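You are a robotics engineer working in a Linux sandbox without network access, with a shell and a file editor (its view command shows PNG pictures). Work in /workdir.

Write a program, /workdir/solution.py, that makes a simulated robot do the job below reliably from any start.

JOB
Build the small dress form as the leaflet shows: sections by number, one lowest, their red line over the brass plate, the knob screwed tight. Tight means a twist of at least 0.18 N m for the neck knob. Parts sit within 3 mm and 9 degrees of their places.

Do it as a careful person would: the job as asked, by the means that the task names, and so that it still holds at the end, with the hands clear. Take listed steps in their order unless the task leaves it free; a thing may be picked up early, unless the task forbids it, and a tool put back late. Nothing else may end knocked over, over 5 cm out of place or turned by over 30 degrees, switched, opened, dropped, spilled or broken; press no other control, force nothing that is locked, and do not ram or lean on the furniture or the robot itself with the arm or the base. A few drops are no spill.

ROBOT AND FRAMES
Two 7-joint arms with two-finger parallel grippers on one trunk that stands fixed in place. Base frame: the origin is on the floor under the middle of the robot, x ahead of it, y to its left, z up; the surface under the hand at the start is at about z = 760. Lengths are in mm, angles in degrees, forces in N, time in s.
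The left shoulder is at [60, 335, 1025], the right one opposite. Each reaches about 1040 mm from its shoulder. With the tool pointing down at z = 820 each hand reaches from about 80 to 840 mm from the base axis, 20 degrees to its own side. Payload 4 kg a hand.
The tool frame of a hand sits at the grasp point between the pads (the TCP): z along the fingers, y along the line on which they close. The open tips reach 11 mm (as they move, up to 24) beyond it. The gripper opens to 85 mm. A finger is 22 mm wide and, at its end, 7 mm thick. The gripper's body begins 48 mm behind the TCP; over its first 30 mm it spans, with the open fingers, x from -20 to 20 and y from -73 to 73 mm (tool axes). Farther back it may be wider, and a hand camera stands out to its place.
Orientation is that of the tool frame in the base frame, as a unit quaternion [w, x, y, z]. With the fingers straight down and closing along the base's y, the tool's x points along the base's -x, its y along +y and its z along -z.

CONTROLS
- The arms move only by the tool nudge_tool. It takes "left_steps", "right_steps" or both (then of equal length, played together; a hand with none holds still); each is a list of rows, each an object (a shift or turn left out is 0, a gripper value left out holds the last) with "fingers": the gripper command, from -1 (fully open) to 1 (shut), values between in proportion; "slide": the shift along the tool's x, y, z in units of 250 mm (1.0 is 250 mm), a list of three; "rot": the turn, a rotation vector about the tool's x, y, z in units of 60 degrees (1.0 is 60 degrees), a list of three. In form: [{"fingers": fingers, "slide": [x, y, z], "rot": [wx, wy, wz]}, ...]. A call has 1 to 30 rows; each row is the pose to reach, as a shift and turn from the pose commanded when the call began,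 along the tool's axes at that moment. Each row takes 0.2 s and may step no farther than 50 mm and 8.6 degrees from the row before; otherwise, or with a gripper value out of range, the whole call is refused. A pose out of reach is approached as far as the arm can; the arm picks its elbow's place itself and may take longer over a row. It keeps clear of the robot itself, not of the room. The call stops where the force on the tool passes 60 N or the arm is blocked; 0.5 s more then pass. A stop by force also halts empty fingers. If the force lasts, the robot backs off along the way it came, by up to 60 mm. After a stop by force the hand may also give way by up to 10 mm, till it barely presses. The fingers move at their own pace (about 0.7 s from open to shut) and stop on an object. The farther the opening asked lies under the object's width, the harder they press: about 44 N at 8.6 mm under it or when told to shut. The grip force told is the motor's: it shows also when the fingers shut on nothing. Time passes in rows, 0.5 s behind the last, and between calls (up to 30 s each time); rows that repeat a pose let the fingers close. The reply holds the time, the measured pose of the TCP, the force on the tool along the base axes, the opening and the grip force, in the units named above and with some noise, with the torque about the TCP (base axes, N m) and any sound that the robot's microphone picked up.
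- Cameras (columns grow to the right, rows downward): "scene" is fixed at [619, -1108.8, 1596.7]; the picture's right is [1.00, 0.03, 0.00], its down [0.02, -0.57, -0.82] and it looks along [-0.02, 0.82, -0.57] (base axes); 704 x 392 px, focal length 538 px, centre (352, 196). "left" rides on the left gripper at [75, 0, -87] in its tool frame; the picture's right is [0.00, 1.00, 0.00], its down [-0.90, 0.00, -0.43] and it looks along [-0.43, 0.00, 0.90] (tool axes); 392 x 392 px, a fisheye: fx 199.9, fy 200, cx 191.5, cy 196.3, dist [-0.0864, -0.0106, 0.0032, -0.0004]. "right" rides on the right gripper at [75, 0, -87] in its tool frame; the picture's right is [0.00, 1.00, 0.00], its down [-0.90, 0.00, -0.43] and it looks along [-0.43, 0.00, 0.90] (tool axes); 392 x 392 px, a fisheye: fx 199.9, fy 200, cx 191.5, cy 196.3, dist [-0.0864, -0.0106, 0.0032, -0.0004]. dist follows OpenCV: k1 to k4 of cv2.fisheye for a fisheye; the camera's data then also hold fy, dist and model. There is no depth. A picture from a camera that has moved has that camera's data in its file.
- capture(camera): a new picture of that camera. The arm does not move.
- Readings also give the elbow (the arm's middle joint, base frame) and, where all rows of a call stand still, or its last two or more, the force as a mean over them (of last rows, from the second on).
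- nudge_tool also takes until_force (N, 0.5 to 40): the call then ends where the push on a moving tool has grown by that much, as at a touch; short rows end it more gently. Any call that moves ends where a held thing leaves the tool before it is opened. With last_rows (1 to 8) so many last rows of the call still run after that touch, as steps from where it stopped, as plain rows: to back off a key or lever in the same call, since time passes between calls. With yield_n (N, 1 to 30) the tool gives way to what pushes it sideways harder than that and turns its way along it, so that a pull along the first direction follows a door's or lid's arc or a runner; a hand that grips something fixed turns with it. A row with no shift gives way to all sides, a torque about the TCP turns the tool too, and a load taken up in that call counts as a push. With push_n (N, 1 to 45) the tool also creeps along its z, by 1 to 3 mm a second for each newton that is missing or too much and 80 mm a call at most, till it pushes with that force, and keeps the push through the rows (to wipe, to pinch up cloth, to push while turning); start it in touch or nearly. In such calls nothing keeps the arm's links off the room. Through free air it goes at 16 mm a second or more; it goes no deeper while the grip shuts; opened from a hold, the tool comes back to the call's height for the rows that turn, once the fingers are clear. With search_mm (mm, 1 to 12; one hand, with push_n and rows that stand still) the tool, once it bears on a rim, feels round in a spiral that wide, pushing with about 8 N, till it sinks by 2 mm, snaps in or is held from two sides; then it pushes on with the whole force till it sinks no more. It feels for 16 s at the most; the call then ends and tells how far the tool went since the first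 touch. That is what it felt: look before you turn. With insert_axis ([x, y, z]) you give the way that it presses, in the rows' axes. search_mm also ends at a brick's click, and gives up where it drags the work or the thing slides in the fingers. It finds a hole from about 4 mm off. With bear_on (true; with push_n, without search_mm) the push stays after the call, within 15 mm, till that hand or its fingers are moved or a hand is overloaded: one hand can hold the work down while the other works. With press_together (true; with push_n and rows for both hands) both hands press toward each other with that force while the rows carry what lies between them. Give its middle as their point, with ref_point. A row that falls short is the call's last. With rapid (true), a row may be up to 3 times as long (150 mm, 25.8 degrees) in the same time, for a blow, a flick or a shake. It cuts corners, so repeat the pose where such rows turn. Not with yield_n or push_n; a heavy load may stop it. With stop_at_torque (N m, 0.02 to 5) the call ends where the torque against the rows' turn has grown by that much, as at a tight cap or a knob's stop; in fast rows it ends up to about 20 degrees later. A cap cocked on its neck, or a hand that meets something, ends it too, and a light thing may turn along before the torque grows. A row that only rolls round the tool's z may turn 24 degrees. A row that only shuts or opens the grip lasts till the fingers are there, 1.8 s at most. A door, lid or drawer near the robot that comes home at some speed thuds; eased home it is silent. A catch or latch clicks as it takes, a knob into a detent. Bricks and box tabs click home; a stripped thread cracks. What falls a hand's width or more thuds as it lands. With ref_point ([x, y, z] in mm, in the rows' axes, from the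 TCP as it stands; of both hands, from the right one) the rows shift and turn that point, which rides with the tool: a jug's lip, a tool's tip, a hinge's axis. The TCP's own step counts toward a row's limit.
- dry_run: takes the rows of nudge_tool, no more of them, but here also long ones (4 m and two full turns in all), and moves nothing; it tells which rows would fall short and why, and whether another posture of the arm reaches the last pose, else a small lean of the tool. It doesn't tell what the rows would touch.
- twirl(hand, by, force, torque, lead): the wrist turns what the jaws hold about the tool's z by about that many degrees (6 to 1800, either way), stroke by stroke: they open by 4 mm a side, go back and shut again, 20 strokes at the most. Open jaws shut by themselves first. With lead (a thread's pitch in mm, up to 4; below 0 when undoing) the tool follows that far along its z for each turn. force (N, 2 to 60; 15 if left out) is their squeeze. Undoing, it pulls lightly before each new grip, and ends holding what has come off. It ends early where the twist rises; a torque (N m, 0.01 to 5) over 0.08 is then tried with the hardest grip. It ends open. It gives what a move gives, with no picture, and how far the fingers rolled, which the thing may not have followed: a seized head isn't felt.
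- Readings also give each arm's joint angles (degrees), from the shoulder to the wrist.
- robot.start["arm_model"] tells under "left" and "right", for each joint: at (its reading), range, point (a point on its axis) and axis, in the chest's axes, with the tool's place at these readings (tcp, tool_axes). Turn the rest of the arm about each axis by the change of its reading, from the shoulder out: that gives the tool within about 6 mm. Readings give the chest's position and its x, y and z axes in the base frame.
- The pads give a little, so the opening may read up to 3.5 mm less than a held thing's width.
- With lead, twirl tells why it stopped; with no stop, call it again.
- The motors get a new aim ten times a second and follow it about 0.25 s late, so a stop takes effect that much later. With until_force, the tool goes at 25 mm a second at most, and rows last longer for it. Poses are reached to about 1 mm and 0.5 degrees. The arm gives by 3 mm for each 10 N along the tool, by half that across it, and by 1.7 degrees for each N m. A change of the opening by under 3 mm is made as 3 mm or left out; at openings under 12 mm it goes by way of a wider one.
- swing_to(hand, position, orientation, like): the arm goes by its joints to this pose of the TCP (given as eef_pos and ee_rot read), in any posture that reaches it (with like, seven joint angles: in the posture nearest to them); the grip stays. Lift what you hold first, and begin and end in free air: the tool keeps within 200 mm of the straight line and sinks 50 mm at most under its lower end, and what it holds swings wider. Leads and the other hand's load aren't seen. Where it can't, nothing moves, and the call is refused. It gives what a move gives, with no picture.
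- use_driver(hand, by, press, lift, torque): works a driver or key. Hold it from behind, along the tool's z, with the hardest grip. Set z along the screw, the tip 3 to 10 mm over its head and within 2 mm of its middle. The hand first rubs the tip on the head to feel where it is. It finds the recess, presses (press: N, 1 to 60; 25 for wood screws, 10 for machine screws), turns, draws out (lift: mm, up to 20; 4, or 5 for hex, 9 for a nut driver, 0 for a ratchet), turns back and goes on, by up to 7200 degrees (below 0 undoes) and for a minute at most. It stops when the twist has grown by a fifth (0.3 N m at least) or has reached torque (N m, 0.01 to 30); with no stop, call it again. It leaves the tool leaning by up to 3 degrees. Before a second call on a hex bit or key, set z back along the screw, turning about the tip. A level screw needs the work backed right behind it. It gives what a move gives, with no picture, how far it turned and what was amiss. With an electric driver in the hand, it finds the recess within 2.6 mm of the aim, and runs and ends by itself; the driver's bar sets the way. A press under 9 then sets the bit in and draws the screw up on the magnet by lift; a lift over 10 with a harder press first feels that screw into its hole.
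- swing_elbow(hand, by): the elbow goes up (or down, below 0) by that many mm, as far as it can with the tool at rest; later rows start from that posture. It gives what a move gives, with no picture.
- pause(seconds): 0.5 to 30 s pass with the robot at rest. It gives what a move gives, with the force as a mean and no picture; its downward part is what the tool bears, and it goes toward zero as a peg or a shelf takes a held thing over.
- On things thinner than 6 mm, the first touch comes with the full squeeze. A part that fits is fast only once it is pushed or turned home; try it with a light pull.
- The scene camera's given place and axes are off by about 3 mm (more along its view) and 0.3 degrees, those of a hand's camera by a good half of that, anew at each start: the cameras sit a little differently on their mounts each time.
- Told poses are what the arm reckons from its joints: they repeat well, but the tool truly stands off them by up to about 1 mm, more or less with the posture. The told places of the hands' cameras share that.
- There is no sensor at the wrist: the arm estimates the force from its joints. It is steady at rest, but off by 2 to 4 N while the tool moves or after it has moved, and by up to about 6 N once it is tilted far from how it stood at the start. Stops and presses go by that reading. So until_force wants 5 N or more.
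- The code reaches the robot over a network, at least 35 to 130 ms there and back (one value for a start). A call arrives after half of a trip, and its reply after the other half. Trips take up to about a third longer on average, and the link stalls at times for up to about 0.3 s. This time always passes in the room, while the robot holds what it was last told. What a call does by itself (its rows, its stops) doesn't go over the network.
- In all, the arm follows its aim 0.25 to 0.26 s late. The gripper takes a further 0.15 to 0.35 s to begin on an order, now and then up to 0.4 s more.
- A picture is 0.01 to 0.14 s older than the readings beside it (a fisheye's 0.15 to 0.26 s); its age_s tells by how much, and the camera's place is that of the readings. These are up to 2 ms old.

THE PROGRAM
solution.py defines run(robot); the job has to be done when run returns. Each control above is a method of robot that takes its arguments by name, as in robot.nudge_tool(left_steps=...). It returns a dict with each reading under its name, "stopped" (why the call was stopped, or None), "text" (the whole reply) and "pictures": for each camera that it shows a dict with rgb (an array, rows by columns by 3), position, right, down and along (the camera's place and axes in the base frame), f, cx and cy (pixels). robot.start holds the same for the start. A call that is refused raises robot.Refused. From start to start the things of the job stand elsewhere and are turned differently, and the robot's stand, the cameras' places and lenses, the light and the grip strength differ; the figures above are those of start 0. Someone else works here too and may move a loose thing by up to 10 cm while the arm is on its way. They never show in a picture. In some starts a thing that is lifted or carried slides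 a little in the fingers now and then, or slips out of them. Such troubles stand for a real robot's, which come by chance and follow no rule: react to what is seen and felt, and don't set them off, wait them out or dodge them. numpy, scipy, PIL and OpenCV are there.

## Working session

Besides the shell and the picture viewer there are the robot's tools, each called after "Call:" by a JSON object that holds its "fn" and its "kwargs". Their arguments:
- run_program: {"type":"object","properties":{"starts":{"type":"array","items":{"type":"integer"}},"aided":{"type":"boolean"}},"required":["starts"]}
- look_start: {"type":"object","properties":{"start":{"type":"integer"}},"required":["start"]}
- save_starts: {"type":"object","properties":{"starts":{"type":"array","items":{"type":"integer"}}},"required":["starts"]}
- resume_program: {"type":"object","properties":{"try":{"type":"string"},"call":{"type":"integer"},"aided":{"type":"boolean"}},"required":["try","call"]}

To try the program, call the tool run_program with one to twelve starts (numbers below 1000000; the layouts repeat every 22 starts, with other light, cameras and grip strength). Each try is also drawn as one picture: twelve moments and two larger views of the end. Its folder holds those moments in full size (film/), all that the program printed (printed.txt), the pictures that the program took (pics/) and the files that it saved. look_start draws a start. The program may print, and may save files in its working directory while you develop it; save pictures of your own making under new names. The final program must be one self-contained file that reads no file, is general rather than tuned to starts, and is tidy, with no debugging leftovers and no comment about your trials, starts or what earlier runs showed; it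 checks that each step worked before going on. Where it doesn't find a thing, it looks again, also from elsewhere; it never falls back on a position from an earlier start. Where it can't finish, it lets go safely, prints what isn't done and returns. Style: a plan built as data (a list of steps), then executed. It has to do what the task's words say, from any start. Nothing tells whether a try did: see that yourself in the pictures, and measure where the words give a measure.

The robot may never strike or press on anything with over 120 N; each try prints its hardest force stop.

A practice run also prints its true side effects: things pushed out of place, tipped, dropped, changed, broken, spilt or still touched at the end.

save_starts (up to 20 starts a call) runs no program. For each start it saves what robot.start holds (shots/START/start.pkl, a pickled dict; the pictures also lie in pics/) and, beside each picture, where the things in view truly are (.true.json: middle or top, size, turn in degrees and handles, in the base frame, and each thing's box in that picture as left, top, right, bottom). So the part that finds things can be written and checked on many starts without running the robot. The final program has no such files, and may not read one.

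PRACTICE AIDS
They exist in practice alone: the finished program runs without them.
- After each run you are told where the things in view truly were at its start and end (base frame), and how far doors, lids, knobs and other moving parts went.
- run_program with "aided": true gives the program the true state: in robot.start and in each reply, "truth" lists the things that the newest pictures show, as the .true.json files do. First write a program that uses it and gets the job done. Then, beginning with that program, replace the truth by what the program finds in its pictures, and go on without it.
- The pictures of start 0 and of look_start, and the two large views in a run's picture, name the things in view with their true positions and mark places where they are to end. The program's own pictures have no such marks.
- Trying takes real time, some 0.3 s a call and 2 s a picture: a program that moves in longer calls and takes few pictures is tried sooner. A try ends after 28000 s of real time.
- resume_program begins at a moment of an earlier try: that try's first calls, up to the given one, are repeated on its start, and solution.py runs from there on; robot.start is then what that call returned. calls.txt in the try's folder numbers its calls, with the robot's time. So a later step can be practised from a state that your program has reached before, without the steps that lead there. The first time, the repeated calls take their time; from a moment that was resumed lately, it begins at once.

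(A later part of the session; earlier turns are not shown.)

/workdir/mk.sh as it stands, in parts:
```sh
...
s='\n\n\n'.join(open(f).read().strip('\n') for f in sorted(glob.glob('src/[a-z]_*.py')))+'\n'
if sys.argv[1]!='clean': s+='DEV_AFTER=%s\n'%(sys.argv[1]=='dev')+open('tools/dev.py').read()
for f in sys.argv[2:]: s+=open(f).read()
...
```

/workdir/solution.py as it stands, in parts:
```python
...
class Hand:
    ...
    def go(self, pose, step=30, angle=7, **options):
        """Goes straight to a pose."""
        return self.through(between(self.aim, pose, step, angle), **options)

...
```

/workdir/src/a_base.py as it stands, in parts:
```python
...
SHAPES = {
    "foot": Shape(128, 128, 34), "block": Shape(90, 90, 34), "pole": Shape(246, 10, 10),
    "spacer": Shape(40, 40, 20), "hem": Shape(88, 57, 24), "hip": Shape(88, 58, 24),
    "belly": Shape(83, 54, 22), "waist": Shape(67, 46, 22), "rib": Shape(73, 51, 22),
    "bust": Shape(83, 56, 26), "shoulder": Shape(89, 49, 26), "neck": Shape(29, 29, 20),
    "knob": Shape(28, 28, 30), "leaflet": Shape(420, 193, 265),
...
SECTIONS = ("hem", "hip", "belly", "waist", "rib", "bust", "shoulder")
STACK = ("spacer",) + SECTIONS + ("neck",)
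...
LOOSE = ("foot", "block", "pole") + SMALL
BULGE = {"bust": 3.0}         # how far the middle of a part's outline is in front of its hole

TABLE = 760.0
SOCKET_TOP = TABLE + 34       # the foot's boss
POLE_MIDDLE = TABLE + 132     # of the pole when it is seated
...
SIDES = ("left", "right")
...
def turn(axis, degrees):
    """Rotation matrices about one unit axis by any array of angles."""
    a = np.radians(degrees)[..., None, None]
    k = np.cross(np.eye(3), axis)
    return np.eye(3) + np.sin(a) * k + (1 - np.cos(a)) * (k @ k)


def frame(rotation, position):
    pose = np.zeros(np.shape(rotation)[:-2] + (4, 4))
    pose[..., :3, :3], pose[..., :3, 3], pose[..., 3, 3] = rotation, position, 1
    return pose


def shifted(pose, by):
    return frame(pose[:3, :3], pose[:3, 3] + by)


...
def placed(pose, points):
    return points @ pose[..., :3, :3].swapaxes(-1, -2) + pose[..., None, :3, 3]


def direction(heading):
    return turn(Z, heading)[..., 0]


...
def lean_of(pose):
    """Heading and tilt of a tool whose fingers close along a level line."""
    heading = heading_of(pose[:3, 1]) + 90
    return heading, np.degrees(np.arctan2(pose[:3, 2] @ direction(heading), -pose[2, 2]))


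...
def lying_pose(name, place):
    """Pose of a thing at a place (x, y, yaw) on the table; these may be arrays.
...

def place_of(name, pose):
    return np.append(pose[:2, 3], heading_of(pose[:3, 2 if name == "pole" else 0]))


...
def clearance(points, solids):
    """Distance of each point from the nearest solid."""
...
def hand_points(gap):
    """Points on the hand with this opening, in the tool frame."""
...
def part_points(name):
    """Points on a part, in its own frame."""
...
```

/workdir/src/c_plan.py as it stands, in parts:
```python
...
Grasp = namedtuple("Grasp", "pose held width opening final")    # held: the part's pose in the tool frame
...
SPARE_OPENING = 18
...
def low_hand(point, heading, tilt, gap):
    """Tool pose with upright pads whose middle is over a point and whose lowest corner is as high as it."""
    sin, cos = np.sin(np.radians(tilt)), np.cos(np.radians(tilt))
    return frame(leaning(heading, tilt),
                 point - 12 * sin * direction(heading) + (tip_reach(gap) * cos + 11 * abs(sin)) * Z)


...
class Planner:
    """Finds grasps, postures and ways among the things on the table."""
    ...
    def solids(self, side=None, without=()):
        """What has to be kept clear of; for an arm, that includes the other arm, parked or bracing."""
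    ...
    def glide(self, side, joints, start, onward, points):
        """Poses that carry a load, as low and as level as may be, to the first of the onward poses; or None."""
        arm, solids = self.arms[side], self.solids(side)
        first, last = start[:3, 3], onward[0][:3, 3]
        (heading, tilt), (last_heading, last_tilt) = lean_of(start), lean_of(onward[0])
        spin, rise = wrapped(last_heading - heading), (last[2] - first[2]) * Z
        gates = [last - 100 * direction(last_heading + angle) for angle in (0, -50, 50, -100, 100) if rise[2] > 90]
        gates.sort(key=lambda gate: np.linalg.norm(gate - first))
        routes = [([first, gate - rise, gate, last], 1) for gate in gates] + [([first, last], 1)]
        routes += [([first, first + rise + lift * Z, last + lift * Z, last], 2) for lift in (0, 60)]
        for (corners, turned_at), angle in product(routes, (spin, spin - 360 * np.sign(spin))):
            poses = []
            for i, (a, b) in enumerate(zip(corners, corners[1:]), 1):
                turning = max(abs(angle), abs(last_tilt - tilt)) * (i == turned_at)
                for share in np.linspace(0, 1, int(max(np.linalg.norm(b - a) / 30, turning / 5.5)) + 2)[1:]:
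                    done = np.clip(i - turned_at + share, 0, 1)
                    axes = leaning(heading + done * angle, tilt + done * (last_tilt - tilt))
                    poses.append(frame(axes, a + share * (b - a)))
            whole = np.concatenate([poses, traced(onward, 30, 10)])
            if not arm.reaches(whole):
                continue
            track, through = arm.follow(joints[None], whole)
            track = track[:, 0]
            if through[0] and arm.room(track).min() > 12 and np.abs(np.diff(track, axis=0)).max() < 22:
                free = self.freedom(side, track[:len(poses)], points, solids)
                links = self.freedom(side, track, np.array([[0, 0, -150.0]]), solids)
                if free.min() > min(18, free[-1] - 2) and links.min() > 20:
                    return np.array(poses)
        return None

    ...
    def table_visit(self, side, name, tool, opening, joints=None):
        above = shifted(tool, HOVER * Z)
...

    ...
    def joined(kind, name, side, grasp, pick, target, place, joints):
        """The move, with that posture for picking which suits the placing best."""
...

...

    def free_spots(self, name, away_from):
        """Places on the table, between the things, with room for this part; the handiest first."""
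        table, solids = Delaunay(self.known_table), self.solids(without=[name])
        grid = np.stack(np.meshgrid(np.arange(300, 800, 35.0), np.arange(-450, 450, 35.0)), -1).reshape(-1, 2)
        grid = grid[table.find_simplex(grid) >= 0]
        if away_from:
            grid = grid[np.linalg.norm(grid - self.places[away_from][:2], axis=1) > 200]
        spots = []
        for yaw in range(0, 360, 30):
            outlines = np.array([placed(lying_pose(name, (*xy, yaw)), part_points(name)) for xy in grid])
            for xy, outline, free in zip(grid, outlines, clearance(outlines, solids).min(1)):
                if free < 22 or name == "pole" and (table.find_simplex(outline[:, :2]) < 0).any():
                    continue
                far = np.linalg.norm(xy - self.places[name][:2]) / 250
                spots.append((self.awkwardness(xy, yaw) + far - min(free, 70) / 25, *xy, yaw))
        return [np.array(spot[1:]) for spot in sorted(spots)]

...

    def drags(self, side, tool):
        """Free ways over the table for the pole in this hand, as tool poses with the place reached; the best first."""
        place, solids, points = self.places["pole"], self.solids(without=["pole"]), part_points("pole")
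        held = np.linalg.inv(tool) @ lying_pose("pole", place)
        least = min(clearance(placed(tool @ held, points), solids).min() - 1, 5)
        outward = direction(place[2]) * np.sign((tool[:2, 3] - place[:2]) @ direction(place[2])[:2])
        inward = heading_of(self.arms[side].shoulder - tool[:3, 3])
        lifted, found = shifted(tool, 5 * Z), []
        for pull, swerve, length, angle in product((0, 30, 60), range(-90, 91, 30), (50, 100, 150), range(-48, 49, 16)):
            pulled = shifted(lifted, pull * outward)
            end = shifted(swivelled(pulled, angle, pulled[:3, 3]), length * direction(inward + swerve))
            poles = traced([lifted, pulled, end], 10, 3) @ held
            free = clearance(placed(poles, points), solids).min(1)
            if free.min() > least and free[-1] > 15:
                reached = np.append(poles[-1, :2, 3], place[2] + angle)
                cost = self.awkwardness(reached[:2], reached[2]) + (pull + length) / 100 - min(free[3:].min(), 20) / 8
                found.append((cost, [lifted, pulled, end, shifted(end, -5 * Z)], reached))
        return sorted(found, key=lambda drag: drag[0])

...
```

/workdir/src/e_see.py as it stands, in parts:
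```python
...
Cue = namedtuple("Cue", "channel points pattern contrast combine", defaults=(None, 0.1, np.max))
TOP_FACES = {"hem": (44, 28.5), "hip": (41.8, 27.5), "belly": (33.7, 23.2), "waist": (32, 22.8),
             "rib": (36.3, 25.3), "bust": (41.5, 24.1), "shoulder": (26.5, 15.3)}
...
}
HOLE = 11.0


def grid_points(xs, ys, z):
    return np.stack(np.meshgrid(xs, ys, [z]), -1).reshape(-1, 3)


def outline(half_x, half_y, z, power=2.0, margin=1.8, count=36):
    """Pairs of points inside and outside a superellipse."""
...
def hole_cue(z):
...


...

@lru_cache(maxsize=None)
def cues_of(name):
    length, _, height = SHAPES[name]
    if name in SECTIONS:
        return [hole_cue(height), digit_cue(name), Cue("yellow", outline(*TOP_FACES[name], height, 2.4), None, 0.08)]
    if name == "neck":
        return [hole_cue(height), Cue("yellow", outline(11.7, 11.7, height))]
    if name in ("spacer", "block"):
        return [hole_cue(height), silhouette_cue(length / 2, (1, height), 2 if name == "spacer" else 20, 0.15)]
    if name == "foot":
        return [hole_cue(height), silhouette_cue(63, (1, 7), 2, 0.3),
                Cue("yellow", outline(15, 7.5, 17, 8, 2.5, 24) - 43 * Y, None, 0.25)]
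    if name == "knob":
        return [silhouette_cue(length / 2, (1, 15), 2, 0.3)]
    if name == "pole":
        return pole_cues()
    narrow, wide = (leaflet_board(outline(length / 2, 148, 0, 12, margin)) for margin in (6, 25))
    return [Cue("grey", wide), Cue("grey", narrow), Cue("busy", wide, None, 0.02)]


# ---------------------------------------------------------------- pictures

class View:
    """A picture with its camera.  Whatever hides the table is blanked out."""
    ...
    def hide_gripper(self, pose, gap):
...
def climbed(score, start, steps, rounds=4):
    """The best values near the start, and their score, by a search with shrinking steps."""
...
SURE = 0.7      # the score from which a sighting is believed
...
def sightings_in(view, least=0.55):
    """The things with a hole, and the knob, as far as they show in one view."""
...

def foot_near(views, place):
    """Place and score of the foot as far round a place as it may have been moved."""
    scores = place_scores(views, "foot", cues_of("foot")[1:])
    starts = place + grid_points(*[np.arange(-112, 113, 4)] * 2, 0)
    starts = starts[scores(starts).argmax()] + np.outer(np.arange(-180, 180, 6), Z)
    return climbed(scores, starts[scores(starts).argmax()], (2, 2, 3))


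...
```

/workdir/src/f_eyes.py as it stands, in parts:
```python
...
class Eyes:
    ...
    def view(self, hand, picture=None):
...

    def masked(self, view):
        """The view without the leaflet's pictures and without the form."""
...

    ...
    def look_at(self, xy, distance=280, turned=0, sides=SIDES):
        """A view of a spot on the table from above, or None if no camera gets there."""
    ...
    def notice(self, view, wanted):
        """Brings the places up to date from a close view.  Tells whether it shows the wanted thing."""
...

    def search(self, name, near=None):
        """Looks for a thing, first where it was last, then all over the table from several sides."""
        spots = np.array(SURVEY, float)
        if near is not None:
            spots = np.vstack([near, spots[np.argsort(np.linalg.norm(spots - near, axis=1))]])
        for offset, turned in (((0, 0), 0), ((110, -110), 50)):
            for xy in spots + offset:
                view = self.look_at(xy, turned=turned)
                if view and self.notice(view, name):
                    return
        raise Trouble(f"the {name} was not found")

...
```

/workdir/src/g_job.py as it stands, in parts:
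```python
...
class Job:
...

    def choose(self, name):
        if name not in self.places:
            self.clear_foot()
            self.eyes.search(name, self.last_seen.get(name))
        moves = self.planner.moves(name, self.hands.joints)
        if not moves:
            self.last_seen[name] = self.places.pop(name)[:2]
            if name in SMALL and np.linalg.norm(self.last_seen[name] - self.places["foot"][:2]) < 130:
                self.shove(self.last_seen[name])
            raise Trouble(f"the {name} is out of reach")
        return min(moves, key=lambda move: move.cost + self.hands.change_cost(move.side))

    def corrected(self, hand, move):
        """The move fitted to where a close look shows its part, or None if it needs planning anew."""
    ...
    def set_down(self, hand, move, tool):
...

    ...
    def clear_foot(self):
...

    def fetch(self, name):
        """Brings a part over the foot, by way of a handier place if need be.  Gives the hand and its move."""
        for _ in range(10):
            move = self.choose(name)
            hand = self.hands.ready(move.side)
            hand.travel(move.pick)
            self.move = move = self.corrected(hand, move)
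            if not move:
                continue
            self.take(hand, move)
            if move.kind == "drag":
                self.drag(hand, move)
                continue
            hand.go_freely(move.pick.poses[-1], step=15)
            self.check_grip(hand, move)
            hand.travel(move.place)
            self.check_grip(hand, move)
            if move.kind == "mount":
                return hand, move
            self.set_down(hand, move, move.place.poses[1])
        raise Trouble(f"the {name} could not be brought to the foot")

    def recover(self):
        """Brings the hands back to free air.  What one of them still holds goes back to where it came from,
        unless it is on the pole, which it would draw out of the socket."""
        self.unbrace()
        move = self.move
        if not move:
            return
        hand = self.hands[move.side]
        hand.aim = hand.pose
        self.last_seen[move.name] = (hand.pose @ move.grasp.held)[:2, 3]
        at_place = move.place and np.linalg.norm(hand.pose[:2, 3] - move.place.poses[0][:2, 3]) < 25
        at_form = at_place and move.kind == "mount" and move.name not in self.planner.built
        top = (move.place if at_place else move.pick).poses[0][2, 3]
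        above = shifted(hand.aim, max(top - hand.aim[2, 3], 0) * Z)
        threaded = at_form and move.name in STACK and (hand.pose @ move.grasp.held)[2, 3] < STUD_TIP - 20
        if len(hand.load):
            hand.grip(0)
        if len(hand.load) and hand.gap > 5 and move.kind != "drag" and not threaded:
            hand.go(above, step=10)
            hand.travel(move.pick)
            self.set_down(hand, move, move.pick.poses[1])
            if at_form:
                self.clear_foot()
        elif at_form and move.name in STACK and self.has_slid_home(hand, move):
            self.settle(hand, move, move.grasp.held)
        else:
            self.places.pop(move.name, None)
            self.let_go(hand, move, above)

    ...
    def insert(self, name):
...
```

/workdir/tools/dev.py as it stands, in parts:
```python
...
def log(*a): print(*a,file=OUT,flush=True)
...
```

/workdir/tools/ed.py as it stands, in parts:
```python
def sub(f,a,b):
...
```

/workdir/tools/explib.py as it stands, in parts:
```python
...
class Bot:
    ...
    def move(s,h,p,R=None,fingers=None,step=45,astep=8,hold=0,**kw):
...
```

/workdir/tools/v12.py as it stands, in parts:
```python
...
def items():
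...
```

View /workdir/view/fallen.png

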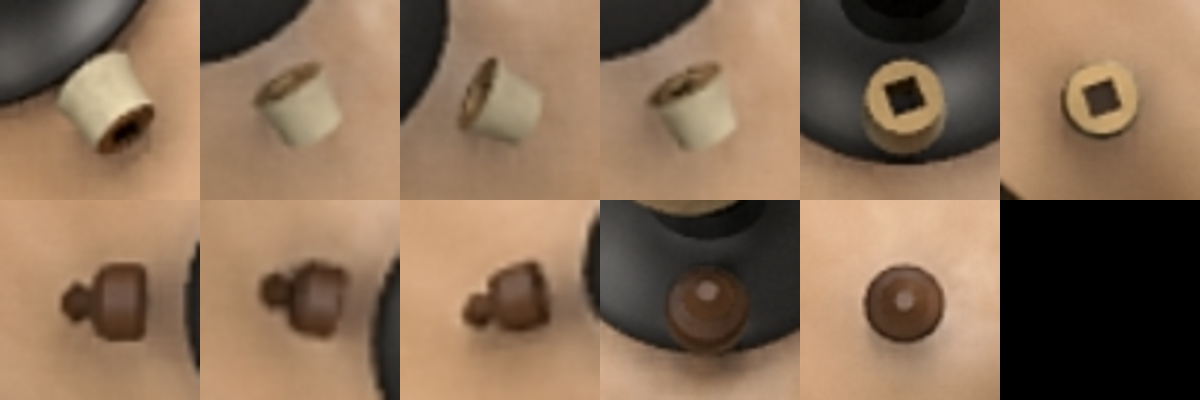

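```bash
cd /workdir && python3 - <<'P'
import sys; sys.path.insert(0,'tools')
from ed import sub
sub('a_base.py','''BULGE = {"bust": 3.0}         # how far the middle of a part's outline is in front of its hole
''','''BULGE = {"bust": 3.0}         # how far the middle of a part's outline is in front of its hole
# For each roll in which a part may lie after a fall, the roll in which to let it go.  A section then drops flat.
FALLS = {"spacer": {90: 0}, "neck": {90: 0, 180: 90}, "knob": {90: 0}, **{name: {180: 55} for name in SECTIONS}}
''')
sub('a_base.py','''def place_of(name, pose):
''','''def rolled_pose(name, place, roll):
    """Pose of a part on the table that is rolled about its width, with its middle over a place."""
    spin, middle = turn(Y, roll), SHAPES[name].height / 2 * Z
    lowest = ((part_points(name) - middle) @ spin[2]).min()
    return lying_pose(name, place) @ frame(spin, -spin @ middle - lowest * Z)


def place_of(name, pose):
''')
sub('c_plan.py','''    def drags(self, side, tool):
''','''    def rolling_moves(self, name, place, roll, new_roll, spots, joints):
        """Moves that take a part which lies rolled over and put it down with a new roll, each with its spot."""
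        width, pose = SHAPES[name].width, rolled_pose(name, place, roll)
        for side, offset, tilt in product(SIDES, (0, 180), (0, -35, 45, 55, 68)):
            tool = low_hand(np.append(place[:2], TABLE + 2.5), place[2] + offset, tilt, width)
            grasp = Grasp(tool, np.linalg.inv(tool) @ pose, width, width + SPARE_OPENING, False)
            pick = self.table_visit(side, name, tool, grasp.opening)
            for spot in spots if pick else ():
                tool = rolled_pose(name, spot, new_roll) @ np.linalg.inv(grasp.held)
                lift = max(TABLE + 4 - placed(tool, hand_points(width))[:, 2].min(), 0)
                visit = lift < 12 and self.table_visit(side, name, shifted(tool, lift * Z), grasp.opening)
                if visit:
                    yield self.joined("roll", name, side, grasp, pick, tool @ grasp.held, visit, joints), spot
                    break

    def righting_moves(self, name, roll, joints):
        """Moves that turn a fallen part back, else moves that lay it where this can be done."""
        place, new_roll, spots = self.places[name], FALLS[name][roll], self.free_spots(name)[:80]
        moves = [move for move, _ in self.rolling_moves(name, place, roll, new_roll, spots, joints)]
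        for spot in spots[:30]:
            if not moves and any(self.rolling_moves(name, spot, roll, new_roll, spots, joints)):
                moves = [move for move, _ in self.rolling_moves(name, place, roll, roll, [spot], joints)]
        return moves

    def drags(self, side, tool):
''')
sub('c_plan.py','yield self.joined("roll", name, side, grasp, pick, tool @ grasp.held, visit, joints), spot','yield self.joined("roll", name, side, grasp, pick, tool @ grasp.held, visit, joints)')
sub('c_plan.py','put it down with a new roll, each with its spot."""','put it down at one of the spots with a new roll."""')
sub('c_plan.py','[move for move, _ in self.rolling_moves(name, place, roll, new_roll, spots, joints)]','list(self.rolling_moves(name, place, roll, new_roll, spots, joints))')
sub('c_plan.py','[move for move, _ in self.rolling_moves(name, place, roll, roll, [spot], joints)]','list(self.rolling_moves(name, place, roll, roll, [spot], joints))')
sub('c_plan.py','def free_spots(self, name, away_from):','def free_spots(self, name, away_from=None):')
sub('c_plan.py','''        gates = [last - 100 * direction(last_heading + angle) for angle in (0, -50, 50, -100, 100) if rise[2] > 90]
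        gates.sort(key=lambda gate: np.linalg.norm(gate - first))
''','''        sides = [direction(last_heading + angle) for angle in (0, -50, 50, -100, 100) if rise[2] > 90]
        sides.sort(key=lambda toward: toward @ (first - last))
        gates = [last - reach * toward for reach in (125, 95) for toward in sides]      # where to rise, off the foot
''')
sub('e_see.py','''HOLE = 11.0
''','''HOLE = 11.0
PROFILES = {    # radius and height
    "spacer": [(20, 0), (20, 20)],
    "neck": [(14.5, 0), (13, 6), (11.7, 14), (11.7, 20)],
    "knob": [(13, 0), (14, 3), (14, 14), (11, 18), (6, 19.5), (6.5, 25), (3.5, 30)],
}
''')
sub('e_see.py','''# ---------------------------------------------------------------- pictures
''','''@lru_cache(maxsize=None)
def fallen_cues(name, roll):
    """Cues of a part that lies upside down or on its side; its outline comes last."""
    if roll == 180:
        below = STACK[STACK.index(name) - 1]
        face = TOP_FACES.get(below, TOP_FACES["hem"]) if name in SECTIONS else (14.5, 14.5)
        return [hole_cue(0), Cue("yellow", outline(*face, 0, 2.4 if name in SECTIONS else 2, 2.5), None, 0.08)]
    half = np.insert(np.array(PROFILES[name], float), 0, 0, axis=1)
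    corners = np.vstack([half, half[::-1] * (1, -1, 1), half[0]])
    edge, normal = [], []
    for a, b in zip(corners, corners[1:]):
        length = np.linalg.norm(b - a)
        for share in np.arange(2, length, 4) / length:
            edge.append(a + share * (b - a))
            normal.append(2.5 * np.cross(b - a, X) / length)
    pairs = np.array([[np.subtract(edge, normal)], [np.add(edge, normal)]])
    return [Cue("grey", pairs, None, 0.08) if name == "neck" else Cue("light", pairs[::-1], None, 0.3)]


# ---------------------------------------------------------------- pictures
''')
sub('e_see.py','''def foot_near(views, place):
''','''def fallen_in(view, name, spots):
    """Place, score and roll with which a fallen part suits the view best, near one of some spots."""
    fits = []
    for roll in FALLS[name]:
        def scores(places, cues=fallen_cues(name, roll)):
            return view.score(cues, rolled_pose(name, places.T, roll))

        yaws = np.arange(0, 360 if roll == 90 else 180, 15)
        rough = np.array([scores(spots + yaw * Z, fallen_cues(name, roll)[-1:]) for yaw in yaws])
        for i in np.argsort(-rough.max(0))[:8]:
            fits.append((*climbed(scores, spots[i] + yaws[rough[:, i].argmax()] * Z, (2, 2, 6)), roll))
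    return max(fits, key=lambda fit: fit[1])


def foot_near(views, place):
''')
sub('f_eyes.py','''        """Looks for a thing, first where it was last, then all over the table from several sides."""
''','''        """Looks for a thing, first where it was last, then all over the table from several sides.  Gives its roll."""
''')
sub('f_eyes.py','''                if view and self.notice(view, name):
                    return
''','''                roll = self.notice_fallen(view, name, xy) if view and name in FALLS and self.planner.built else 0
                if roll or view and self.notice(view, name):
                    return roll
''')
sub('f_eyes.py','''    def search(self, name, near=None):
''','''    def notice_fallen(self, view, name, xy):
        """Notes the place of a part that lies rolled over near a spot, if a closer look agrees.  Gives its roll, or 0."""
        spots = grid_points(*[np.arange(-168, 169, 4)] * 2, 0) + (*xy, 0)
        spots = spots[clearance(spots + TABLE * Z, self.planner.solids(without=[name])) > 0]
        if not len(spots):
            return 0
        place, score, roll = fallen_in(self.masked(view), name, spots)
        close = score > 0.55 and self.look_at(place[:2], 190)
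        if not close:
            return 0
        spots = grid_points(*[np.arange(-9, 10, 3)] * 2, 0) + (*place[:2], 0)
        place, score, roll = fallen_in(self.masked(close), name, spots)
        upright = [one.score for one in sightings_in(close) if np.linalg.norm(one.place[:2] - place[:2]) < 15]
        if score < max([SURE] + [other + (0 if name == "knob" else 0.3) for other in upright]):
            return 0
        self.places[name] = place
        return roll

    def search(self, name, near=None):
''')
sub('g_job.py','''    def choose(self, name):
        if name not in self.places:
            self.clear_foot()
            self.eyes.search(name, self.last_seen.get(name))
        moves = self.planner.moves(name, self.hands.joints)
        if not moves:
            self.last_seen[name] = self.places.pop(name)[:2]
''','''    def forget(self, name):
        """Has a part looked for anew before it is taken again."""
        self.last_seen[name] = self.places.pop(name)[:2]

    def choose(self, name):
        roll = 0
        if name not in self.places:
            self.clear_foot()
            roll = self.eyes.search(name, self.last_seen.get(name))
        joints = self.hands.joints
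        moves = self.planner.righting_moves(name, roll, joints) if roll else self.planner.moves(name, joints)
        if not moves:
            self.forget(name)
''')
sub('g_job.py','''            self.move = move = self.corrected(hand, move)
''','''            self.move = move = move if move.kind == "roll" else self.corrected(hand, move)
''')
sub('g_job.py','''            self.set_down(hand, move, move.place.poses[1])
        raise''','''            self.set_down(hand, move, move.place.poses[1])
            if move.kind == "roll":
                self.forget(name)
        raise''')
sub('g_job.py','''            self.set_down(hand, move, move.pick.poses[1])
            if at_form:
                self.clear_foot()
''','''            self.set_down(hand, move, move.pick.poses[1])
            self.forget(move.name)
''')
s=open('tools/dev.py').read()
s+='''
_fi=fallen_in
def fallen_in(v,n,sp):
    r=_fi(v,n,sp); up=[(o.name,round(o.score,2)) for o in sightings_in(v) if np.linalg.norm(o.place[:2]-r[0][:2])<15] if len(sp)<60 else ''
    log('FALLEN',n,'close' if len(sp)<60 else 'far',r[0],round(r[1],2),r[2],up,n in NOW and (NOW[n]['centre'],NOW[n]['yaw'],NOW[n]['tilt'])); return r
'''
open('tools/dev.py','w').write(s)
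P
./mk.sh clean; awk 'length>120' solution.py; cat > /tmp/t8.py <<'P'
import pickle,time,sys,numpy as np
sys.path.insert(0,'/workdir/tools')
exec(open('/workdir/solution.py').read().split('# ======== development')[0])
L=pickle.load(open('/workdir/runs/045_start111/shots.pkl','rb'))
for n,tn,ids in (('neck','form neck',(30,24,16,25,10,6)),('knob','neck knob',(36,35,34,30,6))):
  for i in ids:
    e=L[i]; v=View(e['cam'],e['pic'],np.zeros(6)); v.hide_gripper(e['pose'],e['gap']); t=[t for t in e['truth'] if t['name']==tn]
    if not t: continue
    t=t[0]; sp=grid_points(*[np.arange(-168,169,4)]*2,0)+(*t['centre'][:2],0)+(1.3,2,0); sp=sp[np.linalg.norm(sp[:,:2]-(685,118),axis=1)>66]
    t0=time.time(); p,s,r=fallen_in(v,n,sp)
    print(n,i,t['tilt'],(p-(*t['centre'][:2],0)).round(),round(s,2),r,[(o.name,round(float(o.score),2)) for o in sightings_in(v) if np.linalg.norm(o.place[:2]-t['centre'][:2])<15],'%.1fs'%(time.time()-t0))
st=pickle.load(open('/workdir/shots/1/start.pkl','rb')); P=Planner(st)
P.places.update({k:np.array(v,float) for k,v in dict(foot=(685,118,143),leaflet=(808,366,-63),block=(885,-151,-61)).items()}); P.built+=['pole','spacer','hem']
P.known_table=[p[:2] for p in P.places.values()]+[np.array(p) for p in ((575,-235),(957,-102),(410,245),(430,3))]
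J={k:np.array([0,20,0,80,0,80,0.]) for k in SIDES}
for n,roll in (('hip',180),('waist',180),('neck',90),('neck',180),('knob',90),('spacer',90)):
    o=[]
    for yaw in (0,60,120,200,270):
        P.places[n]=np.array([570,40,yaw*1.]); t0=time.time(); m=min(P.righting_moves(n,roll,J),key=lambda m:m.cost,default=None)
        o.append((m and '%.0f>%.0f'%(lean_of(m.grasp.pose)[1],lean_of(m.place.poses[1])[1]),round(time.time()-t0)))
    del P.places[n]; print(n,roll,o)
P
python3 /tmp/t8.py 2>&1 | tail -20
```

```text
        """Notes the place of a part that lies rolled over near a spot, if a closer look agrees.  Gives its roll, or 0."""
neck 30 99 [  2.   3. 284.] 0.76 90 [('knob', 0.7)] 1.0s
neck 24 99 [  1.  -5. 284.] 0.71 90 [] 0.9s
neck 16 99 [  2.  -4. 286.] 0.68 90 [] 1.2s
neck 25 99 [  1.  -4. 286.] 0.7 90 [] 1.1s
neck 10 0 [-55. -22. 312.] 0.73 90 [('neck', 0.93)] 1.0s
neck 6 0 [-71.  34. 194.] 0.59 90 [] 1.0s
knob 36 90 [  0.  -1. 164.] 0.94 90 [('spacer', 0.55), ('knob', 0.88)] 0.8s
knob 35 90 [  0.   1. 163.] 0.89 90 [] 1.4s
knob 34 90 [  0.  -2. 164.] 0.92 90 [('spacer', 0.63), ('knob', 0.86)] 0.8s
knob 30 0 [ -1.  -5. 237.] 0.79 90 [('knob', 0.95)] 0.5s
knob 6 0 [ -5.   2. 220.] 0.62 90 [('knob', 0.7)] 0.7s
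hip 180 [(None, 9), (None, 9), (None, 8), (None, 8), (None, 8)]
waist 180 [(None, 8), (None, 8), (None, 8), (None, 7), (None, 7)]
neck 90 [('0>0', 1), ('0>0', 1), ('55>-35', 0), ('-35>55', 0), ('-35>55', 0)]
neck 180 [('0>0', 1), ('0>0', 1), ('55>-35', 0), ('-35>55', 0), ('-35>55', 0)]
knob 90 [('0>0', 1), ('0>0', 1), ('55>-35', 0), ('-35>55', 0), ('-35>55', 0)]
spacer 90 [('0>0', 1), ('0>0', 1), ('55>-35', 0), ('-35>55', 0), ('-35>55', 0)]
```

```bash
cd /workdir && ls && wc -l src/*.py solution.py && cat mk.sh && ls tools runs | head -120
```

```text
mk.sh
pics
runs
shots
solution.py
src
start0
tools
view
   232 src/a_base.py
   111 src/b_arm.py
   399 src/c_plan.py
   152 src/d_hand.py
   446 src/e_see.py
   168 src/f_eyes.py
   394 src/g_job.py
  1910 solution.py
  3812 total
#!/bin/bash
# mk.sh [clean|dev|quiet] [extra files]
cd /workdir; mode=$1; shift
python3 - "$mode" "$@" <<'P'
import sys,glob
s='\n\n\n'.join(open(f).read().strip('\n') for f in sorted(glob.glob('src/[a-z]_*.py')))+'\n'
if sys.argv[1]!='clean': s+='DEV_AFTER=%s\n'%(sys.argv[1]=='dev')+open('tools/dev.py').read()
for f in sys.argv[2:]: s+=open(f).read()
open('solution.py','w').write(s); compile(s,'solution.py','exec')
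P
runs:
002_start1
004_start1
005_start1
006_start1
007_start2
008_start2
009_start2
010_start2
011_start2
012_start2
013_start2
014_start12
015_start12
016_start12
017_start12
018_start12
019_start12
020_start0
020_start9
021_start0
021_start9
022_start1
022_start10
022_start11
022_start13
022_start17
022_start20
022_start3
022_start4
022_start5
022_start7
023_start11
023_start2
023_start3
023_start9
024_start2
025_start2
026_start11
026_start2
026_start3
026_start9
027_start2
028_start2
029_start2
030_start2
031_start2
032_start2
033_start0
033_start1
033_start11
033_start4
033_start5
033_start9
034_start0
035_start0
036_start25
036_start28
036_start29
036_start30
036_start32
036_start34
037_start30
037_start35
037_start36
037_start37
037_start38
037_start39
038_start40
038_start41
038_start42
038_start43
038_start44
038_start45
038_start46
038_start48
038_start49
038_start50
038_start53
038_start55
039_start110
039_start111
039_start113
039_start117
039_start118
039_start120
039_start122
039_start123
039_start124
039_start125
039_start126
039_start127
040_start123
041_start123
042_start123
043_start123
044_start111
045_start111

tools:
cam.py
data.py
dev.py
e1.py
e2.py
e3.py
e4.py
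e5.py
e6.py
e7.py
e8.py
e9.py
ed.py
emu.py
explib.py
kin.py
lay.py
lib.py
means.pkl
model2.py
```

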